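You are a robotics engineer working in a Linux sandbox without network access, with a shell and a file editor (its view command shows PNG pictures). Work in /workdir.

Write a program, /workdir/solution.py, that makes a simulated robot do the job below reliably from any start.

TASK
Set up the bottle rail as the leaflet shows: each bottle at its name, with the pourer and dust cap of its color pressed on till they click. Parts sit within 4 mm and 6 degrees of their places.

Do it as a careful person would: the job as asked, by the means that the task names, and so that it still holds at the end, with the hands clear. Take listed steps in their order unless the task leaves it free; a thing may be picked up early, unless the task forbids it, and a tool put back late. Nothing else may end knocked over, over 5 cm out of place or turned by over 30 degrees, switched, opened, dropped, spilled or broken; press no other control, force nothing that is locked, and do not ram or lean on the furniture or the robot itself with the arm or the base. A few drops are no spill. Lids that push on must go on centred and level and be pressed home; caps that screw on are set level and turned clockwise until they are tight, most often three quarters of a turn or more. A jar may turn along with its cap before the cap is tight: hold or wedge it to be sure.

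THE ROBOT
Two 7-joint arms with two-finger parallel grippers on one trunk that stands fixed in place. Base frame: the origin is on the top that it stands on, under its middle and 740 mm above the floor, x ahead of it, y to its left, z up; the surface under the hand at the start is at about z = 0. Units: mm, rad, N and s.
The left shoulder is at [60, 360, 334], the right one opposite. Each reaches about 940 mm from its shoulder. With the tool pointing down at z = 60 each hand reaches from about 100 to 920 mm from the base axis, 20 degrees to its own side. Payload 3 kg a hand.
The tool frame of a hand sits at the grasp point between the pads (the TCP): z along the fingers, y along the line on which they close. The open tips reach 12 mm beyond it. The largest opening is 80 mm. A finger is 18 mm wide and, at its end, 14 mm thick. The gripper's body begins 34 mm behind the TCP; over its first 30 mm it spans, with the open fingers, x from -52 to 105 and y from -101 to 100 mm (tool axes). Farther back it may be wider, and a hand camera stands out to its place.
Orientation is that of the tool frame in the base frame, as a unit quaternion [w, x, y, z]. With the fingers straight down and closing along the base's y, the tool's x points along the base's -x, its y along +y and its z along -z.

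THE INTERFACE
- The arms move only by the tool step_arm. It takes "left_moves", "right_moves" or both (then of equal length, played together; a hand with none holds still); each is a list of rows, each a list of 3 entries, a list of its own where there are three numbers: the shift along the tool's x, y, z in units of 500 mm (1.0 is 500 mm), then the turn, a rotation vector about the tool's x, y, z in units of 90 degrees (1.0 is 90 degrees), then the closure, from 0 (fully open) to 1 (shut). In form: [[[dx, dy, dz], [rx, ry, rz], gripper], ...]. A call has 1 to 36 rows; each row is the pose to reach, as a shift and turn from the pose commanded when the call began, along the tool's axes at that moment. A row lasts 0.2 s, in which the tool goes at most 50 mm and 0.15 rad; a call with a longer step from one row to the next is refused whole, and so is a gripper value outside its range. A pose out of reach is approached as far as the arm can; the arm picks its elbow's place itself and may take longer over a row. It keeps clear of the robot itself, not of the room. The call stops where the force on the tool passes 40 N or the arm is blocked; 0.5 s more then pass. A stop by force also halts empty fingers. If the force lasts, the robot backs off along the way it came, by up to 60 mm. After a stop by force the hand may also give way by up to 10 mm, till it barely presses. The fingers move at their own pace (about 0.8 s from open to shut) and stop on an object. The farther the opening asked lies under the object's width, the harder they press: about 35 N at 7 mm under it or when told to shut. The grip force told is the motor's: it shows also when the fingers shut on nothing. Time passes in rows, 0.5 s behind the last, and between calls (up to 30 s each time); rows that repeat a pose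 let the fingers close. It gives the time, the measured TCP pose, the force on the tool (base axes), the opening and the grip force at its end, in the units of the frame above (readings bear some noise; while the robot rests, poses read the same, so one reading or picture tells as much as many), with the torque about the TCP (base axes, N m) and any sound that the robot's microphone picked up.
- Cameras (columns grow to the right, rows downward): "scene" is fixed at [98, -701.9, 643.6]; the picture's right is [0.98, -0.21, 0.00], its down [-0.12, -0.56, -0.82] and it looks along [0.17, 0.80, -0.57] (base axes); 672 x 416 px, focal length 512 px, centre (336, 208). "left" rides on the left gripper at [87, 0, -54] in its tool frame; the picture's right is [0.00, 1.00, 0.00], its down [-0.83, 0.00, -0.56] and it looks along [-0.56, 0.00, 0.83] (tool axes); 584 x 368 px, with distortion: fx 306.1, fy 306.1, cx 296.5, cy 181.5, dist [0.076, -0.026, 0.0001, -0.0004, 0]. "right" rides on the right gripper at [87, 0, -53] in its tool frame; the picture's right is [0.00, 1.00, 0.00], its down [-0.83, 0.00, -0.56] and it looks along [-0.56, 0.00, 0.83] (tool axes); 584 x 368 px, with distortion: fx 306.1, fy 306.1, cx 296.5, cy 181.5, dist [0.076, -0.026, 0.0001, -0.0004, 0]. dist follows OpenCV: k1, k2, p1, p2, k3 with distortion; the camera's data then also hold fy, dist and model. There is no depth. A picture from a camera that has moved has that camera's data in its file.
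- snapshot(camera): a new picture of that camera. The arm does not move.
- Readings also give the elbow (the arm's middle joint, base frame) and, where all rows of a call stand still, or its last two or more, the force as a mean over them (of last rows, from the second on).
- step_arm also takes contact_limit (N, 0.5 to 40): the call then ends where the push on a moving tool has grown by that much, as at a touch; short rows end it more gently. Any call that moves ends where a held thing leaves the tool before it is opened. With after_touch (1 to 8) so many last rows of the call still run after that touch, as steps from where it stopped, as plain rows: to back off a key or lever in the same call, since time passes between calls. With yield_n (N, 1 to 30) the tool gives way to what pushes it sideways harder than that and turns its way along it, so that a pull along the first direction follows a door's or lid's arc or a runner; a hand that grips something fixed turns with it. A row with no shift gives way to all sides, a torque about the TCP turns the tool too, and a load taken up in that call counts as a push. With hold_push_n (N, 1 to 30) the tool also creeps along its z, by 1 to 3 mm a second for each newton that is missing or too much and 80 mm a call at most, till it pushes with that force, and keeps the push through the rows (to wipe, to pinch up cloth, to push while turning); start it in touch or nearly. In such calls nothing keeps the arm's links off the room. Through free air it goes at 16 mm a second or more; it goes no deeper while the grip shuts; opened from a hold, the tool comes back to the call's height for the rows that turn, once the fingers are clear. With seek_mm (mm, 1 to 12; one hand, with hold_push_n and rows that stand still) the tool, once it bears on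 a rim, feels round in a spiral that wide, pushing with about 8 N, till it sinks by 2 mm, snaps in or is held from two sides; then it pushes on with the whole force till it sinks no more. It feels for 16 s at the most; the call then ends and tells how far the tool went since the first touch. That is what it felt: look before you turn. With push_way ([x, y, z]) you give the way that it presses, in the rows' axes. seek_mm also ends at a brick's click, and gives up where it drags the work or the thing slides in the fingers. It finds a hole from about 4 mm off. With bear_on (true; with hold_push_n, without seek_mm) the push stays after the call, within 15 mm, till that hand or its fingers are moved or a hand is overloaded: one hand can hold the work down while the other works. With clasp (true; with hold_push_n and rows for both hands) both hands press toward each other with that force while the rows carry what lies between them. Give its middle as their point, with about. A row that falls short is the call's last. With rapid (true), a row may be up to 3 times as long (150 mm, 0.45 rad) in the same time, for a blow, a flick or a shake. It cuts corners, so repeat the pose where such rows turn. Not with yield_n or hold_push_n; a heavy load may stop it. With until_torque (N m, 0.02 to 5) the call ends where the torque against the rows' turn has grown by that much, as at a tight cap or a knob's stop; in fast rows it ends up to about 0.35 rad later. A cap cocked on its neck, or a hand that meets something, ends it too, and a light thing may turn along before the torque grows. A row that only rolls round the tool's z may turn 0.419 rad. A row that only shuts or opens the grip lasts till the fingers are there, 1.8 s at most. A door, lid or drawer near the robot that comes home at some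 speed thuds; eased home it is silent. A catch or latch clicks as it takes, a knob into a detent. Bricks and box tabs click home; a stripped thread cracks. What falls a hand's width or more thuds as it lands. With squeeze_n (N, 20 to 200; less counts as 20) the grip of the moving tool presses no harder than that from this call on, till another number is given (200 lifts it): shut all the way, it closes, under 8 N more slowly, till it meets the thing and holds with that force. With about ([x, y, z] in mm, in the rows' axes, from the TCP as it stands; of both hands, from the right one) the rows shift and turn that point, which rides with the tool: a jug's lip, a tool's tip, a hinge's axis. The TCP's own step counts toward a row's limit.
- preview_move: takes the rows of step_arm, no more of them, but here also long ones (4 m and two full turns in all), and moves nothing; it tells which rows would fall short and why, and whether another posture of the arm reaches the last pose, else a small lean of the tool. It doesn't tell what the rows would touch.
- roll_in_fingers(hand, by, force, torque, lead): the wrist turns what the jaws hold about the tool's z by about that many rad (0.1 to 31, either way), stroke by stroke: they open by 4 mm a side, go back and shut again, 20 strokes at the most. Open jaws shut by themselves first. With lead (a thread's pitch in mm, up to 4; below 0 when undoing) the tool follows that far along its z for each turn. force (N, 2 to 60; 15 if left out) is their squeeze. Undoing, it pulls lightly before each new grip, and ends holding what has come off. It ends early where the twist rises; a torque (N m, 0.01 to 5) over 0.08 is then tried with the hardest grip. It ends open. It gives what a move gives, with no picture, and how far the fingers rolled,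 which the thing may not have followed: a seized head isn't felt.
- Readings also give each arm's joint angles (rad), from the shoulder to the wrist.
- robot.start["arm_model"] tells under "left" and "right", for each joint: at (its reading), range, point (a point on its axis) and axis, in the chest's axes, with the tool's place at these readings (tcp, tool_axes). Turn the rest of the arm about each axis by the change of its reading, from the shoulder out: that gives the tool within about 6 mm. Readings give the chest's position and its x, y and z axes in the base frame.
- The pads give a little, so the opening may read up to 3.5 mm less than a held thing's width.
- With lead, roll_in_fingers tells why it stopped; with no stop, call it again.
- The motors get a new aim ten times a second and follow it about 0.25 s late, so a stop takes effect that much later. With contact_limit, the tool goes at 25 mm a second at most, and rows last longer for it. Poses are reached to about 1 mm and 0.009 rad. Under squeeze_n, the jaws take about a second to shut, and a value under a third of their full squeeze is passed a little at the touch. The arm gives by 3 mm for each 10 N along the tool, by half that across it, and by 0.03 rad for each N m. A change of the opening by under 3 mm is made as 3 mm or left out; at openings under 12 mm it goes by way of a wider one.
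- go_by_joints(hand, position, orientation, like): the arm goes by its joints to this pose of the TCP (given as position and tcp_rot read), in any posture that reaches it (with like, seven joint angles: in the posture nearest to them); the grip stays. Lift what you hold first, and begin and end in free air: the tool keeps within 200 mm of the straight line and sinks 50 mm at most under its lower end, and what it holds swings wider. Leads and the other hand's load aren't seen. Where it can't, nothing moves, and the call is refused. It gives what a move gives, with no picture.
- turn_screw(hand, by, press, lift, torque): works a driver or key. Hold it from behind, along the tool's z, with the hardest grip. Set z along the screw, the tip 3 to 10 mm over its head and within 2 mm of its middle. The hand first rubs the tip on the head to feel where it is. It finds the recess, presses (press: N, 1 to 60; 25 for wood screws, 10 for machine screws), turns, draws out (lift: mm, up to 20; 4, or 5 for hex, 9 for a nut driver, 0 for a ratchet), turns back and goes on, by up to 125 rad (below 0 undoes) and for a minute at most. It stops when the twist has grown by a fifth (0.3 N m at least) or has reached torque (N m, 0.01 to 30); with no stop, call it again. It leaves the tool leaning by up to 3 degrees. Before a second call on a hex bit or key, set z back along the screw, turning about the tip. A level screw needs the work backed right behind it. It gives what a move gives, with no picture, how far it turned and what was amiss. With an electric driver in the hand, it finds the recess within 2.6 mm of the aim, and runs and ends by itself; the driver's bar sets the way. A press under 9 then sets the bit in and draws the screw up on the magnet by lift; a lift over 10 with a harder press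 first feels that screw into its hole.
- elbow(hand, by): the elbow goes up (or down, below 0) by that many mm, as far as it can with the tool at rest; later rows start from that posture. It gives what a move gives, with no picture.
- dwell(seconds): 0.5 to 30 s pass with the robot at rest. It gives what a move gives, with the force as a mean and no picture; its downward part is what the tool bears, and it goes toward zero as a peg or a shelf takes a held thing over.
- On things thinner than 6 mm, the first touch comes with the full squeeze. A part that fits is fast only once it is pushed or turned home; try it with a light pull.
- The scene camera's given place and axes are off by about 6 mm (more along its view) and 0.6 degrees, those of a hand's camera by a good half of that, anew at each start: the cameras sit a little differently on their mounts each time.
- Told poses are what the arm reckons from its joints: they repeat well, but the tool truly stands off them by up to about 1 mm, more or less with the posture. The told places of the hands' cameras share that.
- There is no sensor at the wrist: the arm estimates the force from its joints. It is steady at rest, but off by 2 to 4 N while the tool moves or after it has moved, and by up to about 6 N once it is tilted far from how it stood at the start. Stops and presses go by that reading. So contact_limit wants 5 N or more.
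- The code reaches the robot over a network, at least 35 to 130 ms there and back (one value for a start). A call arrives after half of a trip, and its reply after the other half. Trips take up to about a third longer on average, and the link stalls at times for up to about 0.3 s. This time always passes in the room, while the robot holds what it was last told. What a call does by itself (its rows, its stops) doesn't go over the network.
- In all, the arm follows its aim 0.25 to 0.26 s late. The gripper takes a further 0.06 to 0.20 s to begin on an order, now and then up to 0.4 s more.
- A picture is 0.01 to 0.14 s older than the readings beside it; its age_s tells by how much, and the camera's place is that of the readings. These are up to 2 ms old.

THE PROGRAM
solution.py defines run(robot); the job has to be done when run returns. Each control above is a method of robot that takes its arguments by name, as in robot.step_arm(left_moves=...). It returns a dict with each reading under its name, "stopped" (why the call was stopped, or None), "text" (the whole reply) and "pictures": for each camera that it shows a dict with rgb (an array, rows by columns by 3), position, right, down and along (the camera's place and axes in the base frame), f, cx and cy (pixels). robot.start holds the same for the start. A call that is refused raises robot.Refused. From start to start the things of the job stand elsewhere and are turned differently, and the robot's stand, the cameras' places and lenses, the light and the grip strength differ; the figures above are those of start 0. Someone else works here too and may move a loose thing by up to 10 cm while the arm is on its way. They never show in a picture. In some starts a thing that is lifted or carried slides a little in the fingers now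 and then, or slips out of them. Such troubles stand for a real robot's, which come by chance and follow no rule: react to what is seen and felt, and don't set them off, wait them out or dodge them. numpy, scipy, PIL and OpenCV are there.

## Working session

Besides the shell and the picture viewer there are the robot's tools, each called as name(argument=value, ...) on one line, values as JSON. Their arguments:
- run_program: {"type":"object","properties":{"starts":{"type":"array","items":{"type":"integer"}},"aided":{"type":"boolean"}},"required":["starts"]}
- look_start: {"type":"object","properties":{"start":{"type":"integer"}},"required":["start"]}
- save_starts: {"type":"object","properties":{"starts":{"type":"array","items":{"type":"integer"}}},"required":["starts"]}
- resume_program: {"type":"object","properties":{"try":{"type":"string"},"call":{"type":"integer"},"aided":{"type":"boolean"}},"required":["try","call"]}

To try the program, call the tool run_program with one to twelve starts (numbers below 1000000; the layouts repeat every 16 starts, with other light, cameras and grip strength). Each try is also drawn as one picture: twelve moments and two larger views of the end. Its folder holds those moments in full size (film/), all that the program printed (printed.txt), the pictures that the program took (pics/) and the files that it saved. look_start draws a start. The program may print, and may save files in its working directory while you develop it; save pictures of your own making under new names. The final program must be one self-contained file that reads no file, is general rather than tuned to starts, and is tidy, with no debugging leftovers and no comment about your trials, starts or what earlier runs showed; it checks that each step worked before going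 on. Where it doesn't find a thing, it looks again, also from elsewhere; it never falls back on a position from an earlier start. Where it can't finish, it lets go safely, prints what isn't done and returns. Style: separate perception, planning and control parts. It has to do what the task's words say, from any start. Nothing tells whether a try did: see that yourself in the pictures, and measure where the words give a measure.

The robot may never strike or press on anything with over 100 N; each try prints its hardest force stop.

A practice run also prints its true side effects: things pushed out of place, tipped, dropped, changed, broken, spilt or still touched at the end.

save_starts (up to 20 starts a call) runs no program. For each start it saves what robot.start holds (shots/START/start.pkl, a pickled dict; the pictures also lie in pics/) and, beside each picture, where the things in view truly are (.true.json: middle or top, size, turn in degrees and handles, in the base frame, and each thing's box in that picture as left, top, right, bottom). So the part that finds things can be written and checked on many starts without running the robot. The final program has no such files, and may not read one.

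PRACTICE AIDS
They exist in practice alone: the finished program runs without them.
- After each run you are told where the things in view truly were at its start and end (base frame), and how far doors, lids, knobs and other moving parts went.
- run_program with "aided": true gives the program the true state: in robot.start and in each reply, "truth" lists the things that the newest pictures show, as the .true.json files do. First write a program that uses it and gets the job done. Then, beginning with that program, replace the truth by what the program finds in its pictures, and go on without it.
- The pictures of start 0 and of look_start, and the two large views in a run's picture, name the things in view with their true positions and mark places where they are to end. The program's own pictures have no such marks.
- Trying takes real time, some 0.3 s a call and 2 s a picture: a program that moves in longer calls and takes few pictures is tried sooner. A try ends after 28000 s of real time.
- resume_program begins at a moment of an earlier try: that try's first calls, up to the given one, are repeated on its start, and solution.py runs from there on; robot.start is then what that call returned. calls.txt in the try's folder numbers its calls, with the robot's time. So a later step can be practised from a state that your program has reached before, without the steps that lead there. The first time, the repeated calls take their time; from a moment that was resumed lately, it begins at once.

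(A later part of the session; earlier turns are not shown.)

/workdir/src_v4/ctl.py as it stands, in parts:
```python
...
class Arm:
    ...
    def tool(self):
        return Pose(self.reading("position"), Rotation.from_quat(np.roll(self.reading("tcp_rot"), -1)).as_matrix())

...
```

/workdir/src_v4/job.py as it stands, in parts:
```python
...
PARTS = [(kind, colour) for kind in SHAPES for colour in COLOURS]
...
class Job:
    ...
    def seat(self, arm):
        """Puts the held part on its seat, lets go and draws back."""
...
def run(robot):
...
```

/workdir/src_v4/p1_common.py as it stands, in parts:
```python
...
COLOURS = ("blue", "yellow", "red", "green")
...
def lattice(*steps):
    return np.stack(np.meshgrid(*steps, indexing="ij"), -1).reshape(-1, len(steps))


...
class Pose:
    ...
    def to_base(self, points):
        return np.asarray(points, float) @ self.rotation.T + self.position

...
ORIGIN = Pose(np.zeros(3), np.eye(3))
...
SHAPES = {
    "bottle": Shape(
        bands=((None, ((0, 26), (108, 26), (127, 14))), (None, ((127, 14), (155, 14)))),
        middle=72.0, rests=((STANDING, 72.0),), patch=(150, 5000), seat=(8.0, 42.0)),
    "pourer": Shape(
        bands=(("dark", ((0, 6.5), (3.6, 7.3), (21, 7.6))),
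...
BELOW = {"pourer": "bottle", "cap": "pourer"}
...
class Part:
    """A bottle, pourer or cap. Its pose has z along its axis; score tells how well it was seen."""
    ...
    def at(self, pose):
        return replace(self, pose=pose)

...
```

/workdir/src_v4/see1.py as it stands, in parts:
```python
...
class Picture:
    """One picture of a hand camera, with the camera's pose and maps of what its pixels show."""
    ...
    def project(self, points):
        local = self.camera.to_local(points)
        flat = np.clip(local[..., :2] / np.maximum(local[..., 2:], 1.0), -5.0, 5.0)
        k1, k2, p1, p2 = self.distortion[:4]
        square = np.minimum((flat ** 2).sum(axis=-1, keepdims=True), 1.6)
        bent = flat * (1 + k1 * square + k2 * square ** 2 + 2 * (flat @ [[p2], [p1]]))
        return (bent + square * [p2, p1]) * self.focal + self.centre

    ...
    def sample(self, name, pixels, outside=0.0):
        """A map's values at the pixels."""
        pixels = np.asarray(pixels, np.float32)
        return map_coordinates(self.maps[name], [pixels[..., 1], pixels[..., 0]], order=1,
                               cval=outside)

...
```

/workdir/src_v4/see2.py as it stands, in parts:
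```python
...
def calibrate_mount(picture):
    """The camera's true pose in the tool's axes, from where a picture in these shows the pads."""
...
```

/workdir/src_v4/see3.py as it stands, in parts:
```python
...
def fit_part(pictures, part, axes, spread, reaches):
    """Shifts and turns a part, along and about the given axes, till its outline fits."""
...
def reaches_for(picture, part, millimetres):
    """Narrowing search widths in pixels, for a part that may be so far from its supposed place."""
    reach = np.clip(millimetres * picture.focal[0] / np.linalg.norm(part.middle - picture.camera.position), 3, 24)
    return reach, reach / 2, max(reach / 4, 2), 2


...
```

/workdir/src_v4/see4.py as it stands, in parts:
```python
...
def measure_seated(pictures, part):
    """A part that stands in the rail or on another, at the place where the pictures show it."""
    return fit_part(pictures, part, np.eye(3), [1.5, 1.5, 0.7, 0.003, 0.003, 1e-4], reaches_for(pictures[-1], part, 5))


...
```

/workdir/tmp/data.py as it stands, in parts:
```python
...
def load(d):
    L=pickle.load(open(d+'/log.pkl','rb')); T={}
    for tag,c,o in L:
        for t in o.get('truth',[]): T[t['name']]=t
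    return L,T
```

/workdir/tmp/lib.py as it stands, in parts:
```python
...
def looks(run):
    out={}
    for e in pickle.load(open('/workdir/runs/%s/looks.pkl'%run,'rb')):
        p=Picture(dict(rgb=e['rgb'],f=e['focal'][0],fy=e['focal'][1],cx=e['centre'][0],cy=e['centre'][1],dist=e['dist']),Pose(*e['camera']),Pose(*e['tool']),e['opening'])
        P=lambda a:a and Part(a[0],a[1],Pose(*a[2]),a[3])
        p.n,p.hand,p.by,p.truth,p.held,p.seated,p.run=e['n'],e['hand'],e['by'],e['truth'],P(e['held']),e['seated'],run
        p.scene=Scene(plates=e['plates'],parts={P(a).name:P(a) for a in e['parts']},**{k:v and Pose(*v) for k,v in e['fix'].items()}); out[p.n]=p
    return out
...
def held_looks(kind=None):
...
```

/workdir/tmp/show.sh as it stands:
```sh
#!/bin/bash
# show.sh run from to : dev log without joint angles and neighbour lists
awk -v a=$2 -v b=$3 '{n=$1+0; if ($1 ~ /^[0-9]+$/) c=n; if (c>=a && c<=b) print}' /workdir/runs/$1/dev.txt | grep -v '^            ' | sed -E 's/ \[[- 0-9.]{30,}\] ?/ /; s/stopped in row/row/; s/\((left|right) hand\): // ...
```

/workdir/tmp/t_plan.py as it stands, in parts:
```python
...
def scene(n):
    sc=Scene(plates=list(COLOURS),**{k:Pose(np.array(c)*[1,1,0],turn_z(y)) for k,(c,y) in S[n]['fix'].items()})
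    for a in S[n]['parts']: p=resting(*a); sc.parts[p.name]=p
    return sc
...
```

```bash
cd /workdir; tmp/show.sh 026_start74 110 150 190 | grep -v "^$" | head -50; echo; tmp/show.sh 026_start76 130 192 190| grep -v "^$" | head -70; grep -h "measure_rail\|find_fixture\|calibrate" runs/026_start74/dev.txt runs/026_start76/dev.txt | cut -c1-150
```

```text
110  188   st l 12 8.0 [200.5, 99.7, 151.4] F [-0.5, -1.4, -2.4] w 26.9 27.1  STOP row 12 limit
111  190   st l 1  [200.5, 99.6, 151.4] F [-0.3, -1.5, 0.1] w 47.9 0.0 
112  191   st l 2  [200.7, 99.8, 181.1] F [-0.6, -1.2, -0.2] w 47.9 0.0 
114  192   (truth moved) small lime juice bottle [200.0, 101.0, 135.0] -> [199.0, 102.0, 86.0] 0
114  192 measure_seated green bottle 0.62 shift [-1.5  0.6 -0.2] err(depth,lat,z) [-0.3 -0.2 -0.7] tilt 0/0
115  193   st l 4  [200.9, 100.3, 293.6] F [-0.9, -0.5, -0.4] w 47.9 0.0 
115  193 
==== choose left blue bottle [208. 387.  72.]  az 180 lean 60 h 143 open 48 cost 1.9 cpu 5
116  203   gj l [291. 387. 240.] dq 2.84 dt 9.9 off 0.09 
117  204   st l 2  [290.2, 387.4, 190.6] F [-2.0, -0.4, 0.7] w 47.9 0.1 
119  205 find_parts 
120  206   st l 2  [239.8, 386.7, 162.2] F [-1.4, -1.2, 1.0] w 47.9 0.1 
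123  209   st l 1  [234.3, 387.1, 158.7] F [-1.5, -1.1, 0.3] w 47.9 0.0 
124  211   st l 7 8.0 [208.3, 387.6, 143.7] F [-2.2, -2.3, -0.3] w 47.9 0.1 
124  211 take_hold 0.87 err(depth,lat,z) [ 1.9 -0.  -0.1] tilt 0/0
125  212   st l 1  [208.0, 387.5, 143.5] F [-1.9, -3.1, -0.2] w 26.7 27.1 
126  214   st l 8  [207.4, 387.4, 338.8] F [-2.5, -0.5, -4.2] w 26.7 27.0 
127  217   gj l [419.  67. 296.] dq 1.14 dt 3.5 off 0.00 
129  218 measure_held blue bottle 0.87 shift [ 1.  -0.1 -2.4] turn 1.0 err(depth,lat,z) [ 1.  -0.3  0. ] tilt 1/0
130  220   st l 3  [419.4, 66.6, 237.3] F [-2.8, 0.5, -1.2] w 26.7 27.0 
132  221 measure_held blue bottle 0.87 shift [ 0.1  0.  -0.1] turn 0.0 err(depth,lat,z) [ 1.  -0.   0.2] tilt 0/1
132  221 measure_rail 0.00 n0 shift [0. 0. 0.] true [309.0, 84.0, 25.0] got [309.8  84.2   0. ]
133  223   st l 3  [419.7, 67.1, 202.4] F [-1.8, 0.0, -2.1] w 26.7 26.9 
135  224 measure_held blue bottle 0.87 shift [-0.1 -0.   0.1] turn 0.1 err(depth,lat,z) [ 0.4 -0.   0.3] tilt 0/1
135  224 measure_rail 0.00 n0 shift [0. 0. 0.] true [309.0, 84.0, 25.0] got [309.8  84.2   0. ]
135  224 push_home goal [419.4  66.7 151. ] slant 61
136  226   st l 1  [419.8, 67.2, 202.8] F [-1.9, -0.1, -1.8] w 26.7 27.3 
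137  229   st l 12 8.0 [419.6, 66.7, 151.8] F [-3.1, 1.1, -2.2] w 26.7 26.8  STOP row 12 limit
138  230   st l 1  [419.5, 66.6, 151.8] F [-3.3, 0.9, 0.4] w 47.7 0.1 
139  231   st l 2  [419.5, 67.1, 181.9] F [-2.2, -1.0, 0.8] w 47.7 0.1 
141  232   (truth moved) small light rum bottle [420.0, 67.0, 137.0] -> [419.0, 67.0, 86.0] 0
141  232 measure_seated blue bottle 0.28 shift [-0.4  1.2  0.4] err(depth,lat,z) [ 0.9 -0.4 -0.1] tilt 0/0
142  234   st l 4  [419.4, 67.4, 296.5] F [-2.0, -0.1, 0.9] w 47.7 0.0 
143  236   gj l [495. 177. 354.] dq 0.80 dt 2.2 off 0.01 
144  240   gj l [522. 610. 390.] dq 2.42 dt 4.0 off 0.08 
145  244   gj r [324. -18. 282.] dq 2.04 dt 4.3 off 0.02 
146  245   st r 1  [324.1, -18.3, 281.9] F [1.0, 0.3, 2.3] w 79.8 0.0 
148  246 measure_seated yellow bottle 0.79 shift [-0.5  0.5 -0.2] err(depth,lat,z) [ 0.5  0.8 -0.8] tilt 0/0
148  246 measure_seated red bottle 0.86 shift [-0.6  0.2 -0.3] err(depth,lat,z) [ 0.8  1.1 -0.7] tilt 0/0
148  246 measure_seated green bottle 0.75 shift [-0.7  0.6  0.1] err(depth,lat,z) [ 1.   0.7 -0.6] tilt 0/0
148  246 measure_seated blue bottle 0.79 shift [-1.   1.1 -0.1] err(depth,lat,z) [ 0.3  1.  -0.6] tilt 0/0
149  250   gj r [ 522. -610.  390.] dq 2.03 dt 4.3 off 0.08 
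149  250 real 432 cpu 65

130  228   gj l [265. 457. 210.] dq 1.33 dt 10.7 off 0.01 
131  229   st l 1  [265.1, 456.7, 210.3] F [1.1, -0.2, -1.6] w 48.3 0.1 
133  230 find_parts 
134  231   st l 2  [223.3, 441.6, 169.4] F [1.0, 1.5, -0.7] w 48.3 0.0 
137  233   st l 1  [218.2, 439.9, 164.6] F [2.2, 0.0, -0.3] w 48.3 0.1 
138  235   st l 6 8.0 [198.2, 432.9, 142.8] F [-0.3, -1.1, -0.6] w 48.3 0.0 
138  235 take_hold 0.82 err(depth,lat,z) [ 0.2 -0.2 -0.3] tilt 0/0
139  237   st l 1  [198.2, 432.9, 143.0] F [-0.6, -1.7, -0.4] w 27.0 31.0 
140  239   st l 8  [198.8, 433.3, 338.5] F [0.1, 0.9, -5.2] w 27.0 30.9 
141  244   gj l [475. 101. 361.] dq 1.32 dt 4.5 off 0.03 
142  245   gj l [442.  64. 296.] dq 0.22 dt 1.1 off 0.03 
144  246 measure_held blue bottle 0.77 shift [ 1.2 -0.  -1.3] turn 0.7 err(depth,lat,z) [ 0.3 -0.2  0.8] tilt 1/0
145  248   st l 3  [442.6, 63.8, 238.0] F [2.1, 0.9, -4.7] w 27.0 30.8 
147  249 measure_held blue bottle 0.79 shift [ 0.   0.1 -0. ] turn 0.1 err(depth,lat,z) [-0.1  0.5  0.5] tilt 0/1
147  249 measure_rail 0.98 n26 shift [-4.4  4.1  0. ] true [352.0, 130.0, 25.0] got [348.  132.2   0. ]
148  251   st l 3  [437.6, 67.5, 202.7] F [1.3, -1.3, -3.3] w 27.0 30.7 
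150  252 measure_held blue bottle 0.79 shift [ 0.2  0.1 -0.2] turn 0.1 err(depth,lat,z) [0.1 0.  0.5] tilt 0/1
150  252 measure_rail 0.97 n59 shift [-4.8  4.3  0. ] true [352.0, 130.0, 25.0] got [347.6 132.4   0. ]
150  252 push_home goal [437.1  67.9 150.6] slant 46
151  254   st l 1  [437.2, 68.2, 202.9] F [2.6, -1.6, -3.9] w 27.0 31.2 
152  255   st l 12 8.0 [437.6, 67.7, 192.7] F [2.2, -0.9, -4.9] w 27.0 31.0  STOP row 4 limit
153  256   st l 1  [436.9, 68.3, 202.6] F [1.2, -1.3, -5.3] w 27.0 30.9 
154  257   st l 2  [436.4, 67.9, 202.4] F [0.4, -0.7, -4.9] w 27.0 30.5 
156  258 measure_held blue bottle 0.78 shift [-0.1  0.   0.1] turn 0.0 err(depth,lat,z) [-0.5  0.4  0.2] tilt 0/1
156  258 measure_rail 0.97 n33 shift [-0. -0.  0.] true [352.0, 130.0, 25.0] got [347.6 132.4   0. ]
156  258 push_home goal [434.6  66.5 150.6] slant 46
157  260   st l 1  [433.9, 66.7, 202.5] F [1.4, 0.1, -5.4] w 27.0 31.2 
158  261   st l 12 8.0 [434.2, 67.0, 193.0] F [1.7, -1.2, -3.4] w 27.0 30.4  STOP row 4 limit
159  262   st l 1  [434.1, 66.3, 202.7] F [-0.2, -2.0, -5.7] w 27.0 30.9 
160  263   st l 2  [437.2, 67.7, 202.9] F [1.7, 0.1, -5.8] w 27.0 31.2 
162  264 measure_held blue bottle 0.78 shift [-0.1  0.1  0. ] turn 0.0 err(depth,lat,z) [0.1 0.3 0.8] tilt 0/1
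162  264 measure_rail 0.97 n33 shift [-1.1  0.8  0. ] true [352.0, 130.0, 25.0] got [346.5 133.2   0. ]
162  264 push_home goal [438.6  70.3 150.6] slant 46
163  265   st l 1  [438.4, 70.5, 202.7] F [0.0, 0.0, -5.1] w 27.0 31.0 
164  267   st l 12 8.0 [438.2, 70.4, 192.8] F [0.8, -0.3, -3.1] w 27.0 31.6  STOP row 4 limit
165  268   st l 1  [438.1, 70.1, 202.3] F [0.2, 0.1, -4.3] w 27.0 30.9 
166  268   st l 2  [436.4, 68.6, 202.8] F [2.1, -0.3, -4.7] w 27.0 30.7 
168  270 measure_held blue bottle 0.80 shift [ 0.1  0.  -0.1] turn 0.0 err(depth,lat,z) [-0.1  0.1  0.6] tilt 0/1
168  270 measure_rail 0.97 n33 shift [ 0.1 -0.1  0. ] true [352.0, 130.0, 25.0] got [346.6 133.1   0. ]
168  270 push_home goal [436.3  65.4 150.6] slant 46
169  271   st l 1  [436.6, 65.4, 202.0] F [0.2, 0.7, -3.7] w 27.0 30.6 
170  273   st l 12 8.0 [437.7, 64.2, 186.1] F [1.7, -1.4, -6.2] w 27.0 30.5  STOP row 6 limit
171  274   st l 1  [436.5, 65.1, 202.4] F [1.3, 0.1, -6.0] w 27.0 31.3 
172  275   st l 2  [435.2, 69.3, 202.9] F [-0.7, -0.9, -4.4] w 27.0 30.7 
174  276 measure_held blue bottle 0.79 shift [-0.2 -0.2  0.1] turn 0.1 err(depth,lat,z) [-0.   0.1  0.6] tilt 1/1
174  276 measure_rail 0.98 n32 shift [0.6 0.1 0. ] true [352.0, 130.0, 25.0] got [347.3 133.2   0. ]
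174  276 push_home goal [436.5  72.1 150.6] slant 46
175  277   st l 1  [435.8, 73.5, 202.8] F [0.2, 0.3, -5.1] w 27.0 31.0 
176  279   st l 12 8.0 [435.1, 73.5, 193.1] F [0.6, -1.1, -4.1] w 27.0 30.8  STOP row 4 limit
177  280   st l 1  [434.9, 73.5, 202.5] F [1.3, 0.0, -5.7] w 27.0 31.6 
178  280   st l 2  [437.1, 68.6, 202.1] F [0.6, -0.4, -4.3] w 27.0 31.8 
180  282 measure_held blue bottle 0.81 shift [ 0.2  0.1 -0.2] turn 0.1 err(depth,lat,z) [ 0.  -0.6  0.2] tilt 0/1
180  282 measure_rail 0.98 n33 shift [ 1.3 -1.2  0. ] true [352.0, 130.0, 25.0] got [348.6 132.    0. ]
180  282 push_home goal [440.9  65.9 150.6] slant 46
181  283   st l 1  [441.4, 65.7, 201.7] F [0.4, -0.6, -5.0] w 27.0 30.8 
182  286   st l 12 8.0 [441.1, 65.9, 151.4] F [0.3, -0.1, -3.7] w 27.0 31.1  STOP row 12 limit
183  287   st l 1  [441.2, 65.1, 151.3] F [0.9, -0.4, -0.7] w 47.9 0.1 
184  288   st l 2  [440.8, 65.2, 181.6] F [2.0, 0.1, -3.7] w 47.9 0.1 
186  289   (truth moved) small light rum bottle [437.0, 67.0, 137.0] -> [441.0, 66.0, 86.0] 0
186  289 measure_seated blue bottle 0.76 shift [ 2.5 -0.7  0.3] err(depth,lat,z) [ 0.3 -0.3 -0.2] tilt 0/0
187  291   st l 4  [438.0, 67.5, 296.1] F [2.3, -0.6, -2.1] w 47.9 0.0 
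188  296   gj l [522. 610. 389.] dq 3.33 dt 5.4 off 0.11 
189  301   gj r [308.  47. 302.] dq 2.33 dt 4.6 off 0.03 
191  302 measure_seated yellow bottle 0.82 shift [ 0.2  0.9 -0.1] err(depth,lat,z) [ 1.2  0.  -0.8] tilt 0/0
191  302 measure_seated red bottle 0.86 shift [0.3 2.3 0.1] err(depth,lat,z) [ 1.3  0.5 -0.5] tilt 0/0
191  302 measure_seated green bottle 0.83 shift [0.8 0.8 0. ] err(depth,lat,z) [ 0.9 -0.7 -0.5] tilt 0/0
191  302 measure_seated blue bottle 0.80 shift [ 0.9 -0.1 -0.1] err(depth,lat,z) [ 1.  -0.  -0.3] tilt 0/0
192  307   gj r [ 522. -610.  390.] dq 2.33 dt 4.8 off 0.10 
192  307 real 539 cpu 73
  0    0 calibrate_mount 0.95 [ 87.3   1.9 -62.6]
  0    0 calibrate_mount 0.98 [ 84.1  -2.6 -51. ]
 22   29 find_fixture rail 0.80 [310.2  84.8   0. ]
 22   29 find_fixture leaflet 0.70 [624.9  79.9   0. ]
 22   29 find_fixture block 0.75 [ 383.4 -165.3    0. ]
 26   48 measure_rail 0.87 n256 shift [-1.9 -0.7  0. ] true [309.0, 84.0, 25.0] got [308.3  84.2   0. ]
 44   77 measure_rail 0.87 n114 shift [ 0.2 -0.3  0. ] true [309.0, 84.0, 25.0] got [308.4  83.9   0. ]
 47   80 measure_rail 0.84 n249 shift [ 0.3 -0.1  0. ] true [309.0, 84.0, 25.0] got [308.6  84.    0. ]
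 73  123 measure_rail 0.86 n29 shift [0.1 0.4 0. ] true [309.0, 84.0, 25.0] got [308.7  84.4   0. ]
 76  126 measure_rail 0.71 n77 shift [-0.4  0.4  0. ] true [309.0, 84.0, 25.0] got [308.2  84.4   0. ]
105  180 measure_rail 0.94 n91 shift [ 1.8 -0.5  0. ] true [309.0, 84.0, 25.0] got [310.  84.   0.]
108  184 measure_rail 0.92 n172 shift [ 1.6 -0.3  0. ] true [309.0, 84.0, 25.0] got [309.8  84.2   0. ]
132  221 measure_rail 0.00 n0 shift [0. 0. 0.] true [309.0, 84.0, 25.0] got [309.8  84.2   0. ]
135  224 measure_rail 0.00 n0 shift [0. 0. 0.] true [309.0, 84.0, 25.0] got [309.8  84.2   0. ]
  0    0 calibrate_mount 0.95 [ 88.9  -1.3 -51.3]
  0    0 calibrate_mount 0.96 [ 88.1   1.4 -49.4]
 22   28 find_fixture rail 0.73 [354.  130.6   0. ]
 22   28 find_fixture leaflet 0.76 [644.5  29.1   0. ]
 22   28 find_fixture block 0.69 [ 368.8 -192.3    0. ]
 26   47 measure_rail 0.80 n256 shift [-1.4 -0.8  0. ] true [352.0, 130.0, 25.0] got [352.6 129.8   0. ]
 30   55 measure_rail 0.89 n256 shift [-0.2  1.   0. ] true [352.0, 130.0, 25.0] got [352.4 130.8   0. ]
 34   60 measure_rail 0.87 n256 shift [ 0.4 -0.3  0. ] true [352.0, 130.0, 25.0] got [352.8 130.4   0. ]
 37   63 measure_rail 0.79 n256 shift [-0.5  0.8  0. ] true [352.0, 130.0, 25.0] got [352.4 131.2   0. ]
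 41   72 measure_rail 0.87 n256 shift [-0.2 -0.9  0. ] true [352.0, 130.0, 25.0] got [352.2 130.3   0. ]
 45   80 measure_rail 0.95 n256 shift [-1.8  0.4  0. ] true [352.0, 130.0, 25.0] got [350.4 130.7   0. ]
 64  111 measure_rail 0.88 n149 shift [ 2.2 -0.9  0. ] true [352.0, 130.0, 25.0] got [352.6 129.9   0. ]
 67  114 measure_rail 0.83 n291 shift [ 2.2 -1.1  0. ] true [352.0, 130.0, 25.0] got [352.6 129.6   0. ]
 91  153 measure_rail 0.79 n146 shift [ 0.  -1.6  0. ] true [352.0, 130.0, 25.0] got [352.6 128.    0. ]
 94  155 measure_rail 0.79 n281 shift [-0.2 -1.5  0. ] true [352.0, 130.0, 25.0] got [352.5 128.1   0. ]
119  206 measure_rail 0.00 n0 shift [0. 0. 0.] true [352.0, 130.0, 25.0] got [352.5 128.1   0. ]
122  209 measure_rail 0.99 n11 shift [-0.9  3.3  0. ] true [352.0, 130.0, 25.0] got [351.5 131.3   0. ]
147  249 measure_rail 0.98 n26 shift [-4.4  4.1  0. ] true [352.0, 130.0, 25.0] got [348.  132.2   0. ]
150  252 measure_rail 0.97 n59 shift [-4.8  4.3  0. ] true [352.0, 130.0, 25.0] got [347.6 132.4   0. ]
156  258 measure_rail 0.97 n33 shift [-0. -0.  0.] true [352.0, 130.0, 25.0] got [347.6 132.4   0. ]
162  264 measure_rail 0.97 n33 shift [-1.1  0.8  0. ] true [352.0, 130.0, 25.0] got [346.5 133.2   0. ]
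168  270 measure_rail 0.97 n33 shift [ 0.1 -0.1  0. ] true [352.0, 130.0, 25.0] got [346.6 133.1   0. ]
174  276 measure_rail 0.98 n32 shift [0.6 0.1 0. ] true [352.0, 130.0, 25.0] got [347.3 133.2   0. ]
180  282 measure_rail 0.98 n33 shift [ 1.3 -1.2  0. ] true [352.0, 130.0, 25.0] got [348.6 132.    0. ]
```

```bash
cd /workdir/tmp; pkill -f t_rand.py; export OMP_NUM_THREADS=1 OPENBLAS_NUM_THREADS=1; cat > t_pads.py <<'E'
from lib import *
import glob,json
spots=lattice(np.arange(-8, 9, 2.0), [-1.0, 0.0, 1.0], np.arange(-4, 17, 2.0))
def feats(p,c):
    px=p.project(p.tool.to_base(spots)); col=p.sample(c,px)
    rgb=cv2.GaussianBlur(p.rgb,(0,0),.6); mn=map_coordinates(rgb.min(axis=2),[px[:,1],px[:,0]],order=1)
    return [np.mean(col>.3)]+[np.mean((col>.3)|(mn<t)) for t in (25,35,45,60)]
H=np.array([feats(p,p.held.colour) for p in held_looks('cap') if not p.run.startswith(('013','014'))])
print('held',len(H)); print(np.percentile(H,[0,1,5,50],axis=0).round(2))
E=[]
for r in sorted(glob.glob('/workdir/runs/02[24]_*/looks.pkl'))[::2]:
    for p in looks(r.split('/')[-2]).values():
        if not p.held and p.opening>25: E+=[feats(p,c) for c in COLOURS]; p.__dict__.pop('maps',None)
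E=np.array(E); print('empty',len(E)); print(np.percentile(E,[50,90,95,99],axis=0).round(2), (E>.33).mean(0).round(3))
d='/workdir/runs/025_start72/pics/'
def pic(n,opening,mount=None):
    j=json.load(open(d+n+'.json')); j['rgb']=cv2.imread(d+n+'.png')[...,::-1]
    return Picture(j,mount,ORIGIN,opening)
R=np.array([[0,1,0],[-.83,0,-.56],[-.56,0,.83]]).T; m=Pose(np.array([87.,0,-54]),Rotation.from_matrix(R).as_matrix())
m,s=calibrate_mount(pic('000_left',80,m)); print(s)
for n,c in (('415_left','green'),('478_left','yellow'),('503_left','yellow'),('506_left','yellow'),('508_left','yellow')): print(n,np.round(feats(pic(n,11.5,m),c),2))
E
python3 t_pads.py
cat > t_onseat.py <<'E'
from lib import *
import glob
rows=[]
def loose(p,part): return fit_part([p], part, np.eye(3), [2, 2, 5, 0.05, 0.05, 1e-4], reaches_for(p, part, 10))
for r in sorted(glob.glob('/workdir/runs/02[24]_*/looks.pkl')):
    for p in looks(r.split('/')[-2]).values():
        if 'rail_views' not in p.by or not p.scene.plates: continue
        for kind,c in PARTS:
            if kind!='bottle' and '%s %s'%(c,BELOW[kind]) not in p.seated: continue
            part=Part(kind,c,ORIGIN); part=part.at(Pose(p.scene.seat(part),np.eye(3)))
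            a,b=measure_seated([p],part),loose(p,part)
            rows.append((kind,part.name in p.seated,a.score,b.score,np.linalg.norm(b.middle-part.middle)))
        p.__dict__.pop('maps',None)
for kind in SHAPES:
    for there in (True,False):
        A=np.array([r[2:] for r in rows if r[0]==kind and r[1]==there])
        if len(A): print(kind,there,len(A),'tight',np.percentile(A[:,0],[0,5,50,95,100]).round(2),'loose',np.percentile(A[:,1],[0,5,50,95,100]).round(2),'moved',np.percentile(A[:,2],[50,100]).round(1))
E
python3 t_onseat.py; tail -n +21 rand1.txt | cut -c1-400
```

```text
held 344
[[0.34 0.56 0.6  0.65 0.66]
 [0.49 0.62 0.65 0.67 0.76]
 [0.59 0.72 0.76 0.81 0.85]
 [0.97 0.98 0.98 0.98 0.99]]
empty 1168
[[0.   0.   0.   0.   0.01]
 [0.   0.02 0.06 0.1  0.51]
 [0.01 0.05 0.09 0.28 0.82]
 [0.12 0.12 0.21 0.62 1.  ]] [0.002 0.002 0.003 0.032 0.141]
0.8979433726824119
415_left [0.   0.02 0.02 0.23 0.3 ]
478_left [0.39 0.41 0.41 0.41 0.41]
503_left [0.49 1.   1.   1.   1.  ]
506_left [0.47 1.   1.   1.   1.  ]
508_left [0.26 1.   1.   1.   1.  ]
bottle True 144 tight [0.24 0.37 0.46 0.86 0.89] loose [0.37 0.41 0.58 0.88 0.91] moved [2.  6.3]
pourer True 96 tight [0.67 0.71 0.8  0.87 0.9 ] loose [0.71 0.76 0.82 0.89 0.91] moved [1.7 3.4]
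pourer False 48 tight [0.01 0.02 0.11 0.28 0.31] loose [0.06 0.07 0.18 0.33 0.34] moved [ 3.5 11.2]
cap True 48 tight [0.55 0.64 0.75 0.84 0.88] loose [0.57 0.66 0.76 0.86 0.89] moved [1.3 3.9]
cap False 48 tight [0.   0.01 0.05 0.23 0.28] loose [0.03 0.07 0.19 0.3  0.4 ] moved [ 7.7 10.8]
120   |gcR l-38 s56 h19 o37 c3.1 w1 |bc HARD None [ 218. -384.] r a195 l-35 h16 c2.7 -> [ 304. -396.] 7s+5s |yc HARD None [ 155. -264.] l a270 l20 h16 c3.7 -> [ 325. -411.] 5s+2s |rc HARD None [366. -23.] r a270 l0 h16 c2.0 -> [ 584. -304.] 10s+2s  67s
121   |bc HARD None [  95. -199.] l a0 l12 h16 c0.7 -> [ 317. -284.] 6s+6s  61s
122  |rp HARD None [ 250. -356.] r a180 l-35 h30 c1.8 -> [ 297. -367.] 4s+12s  |bcL l-15 s79 h19 o28 c3.7 w2 |yc HARD None [ 203. -260.] l a270 l12 h16 c2.4 -> None 7s+1s  74s
123   |bcR l-15 s79 h19 o35 c3.3 w1  88s
124    65s
125  |rp HARD 4.8 [ 479. -358.] r a0 l12 h30 c0.6 -> [ 456. -431.] 3s+15s  |bc HARD None [ 201. -302.] l a270 l20 h16 c3.2 -> [ 344. -423.] 6s+2s |yc HARD None [ 249. -122.] l a90 l-20 h16 c2.8 -> [500. 281.] 7s+12s |rc HARD None [ 282. -159.] r a0 l0 h16 c2.0 -> [ 334. -445.] 9s+14s |gc HARD None [ 255. -286.] l a180 l-20 h16 c1.4 -> [511. 255.] 9s+4s  119s
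126   |rcL l-15 s79 h19 o35 c3.2 w2 |yc HARD None [241.  37.] l a180 l-35 h16 c1.0 -> [ 296. -244.] 8s+4s  65s
127  |bp HARD None [ 485. -139.] l a180 l-20 h30 c2.4 -> [ 595. -221.] 2s+8s  |yc HARD None [236.   4.] r a90 l12 h16 c2.8 -> [ 323. -338.] 9s+10s |rc HARD None [240. -47.] r a165 l-35 h16 c1.6 -> [ 322. -340.] 11s+11s  89s
128   |bc HARD None [ 233. -269.] l a180 l-20 h16 c0.6 -> [ 539. -342.] 7s+5s |yc HARD None [108. -92.] l a0 l20 h16 c1.7 -> [322. 259.] 9s+13s |rc HARD None [260. -39.] l a75 l20 h16 c3.6 -> [323. 258.] 9s+14s  111s
```

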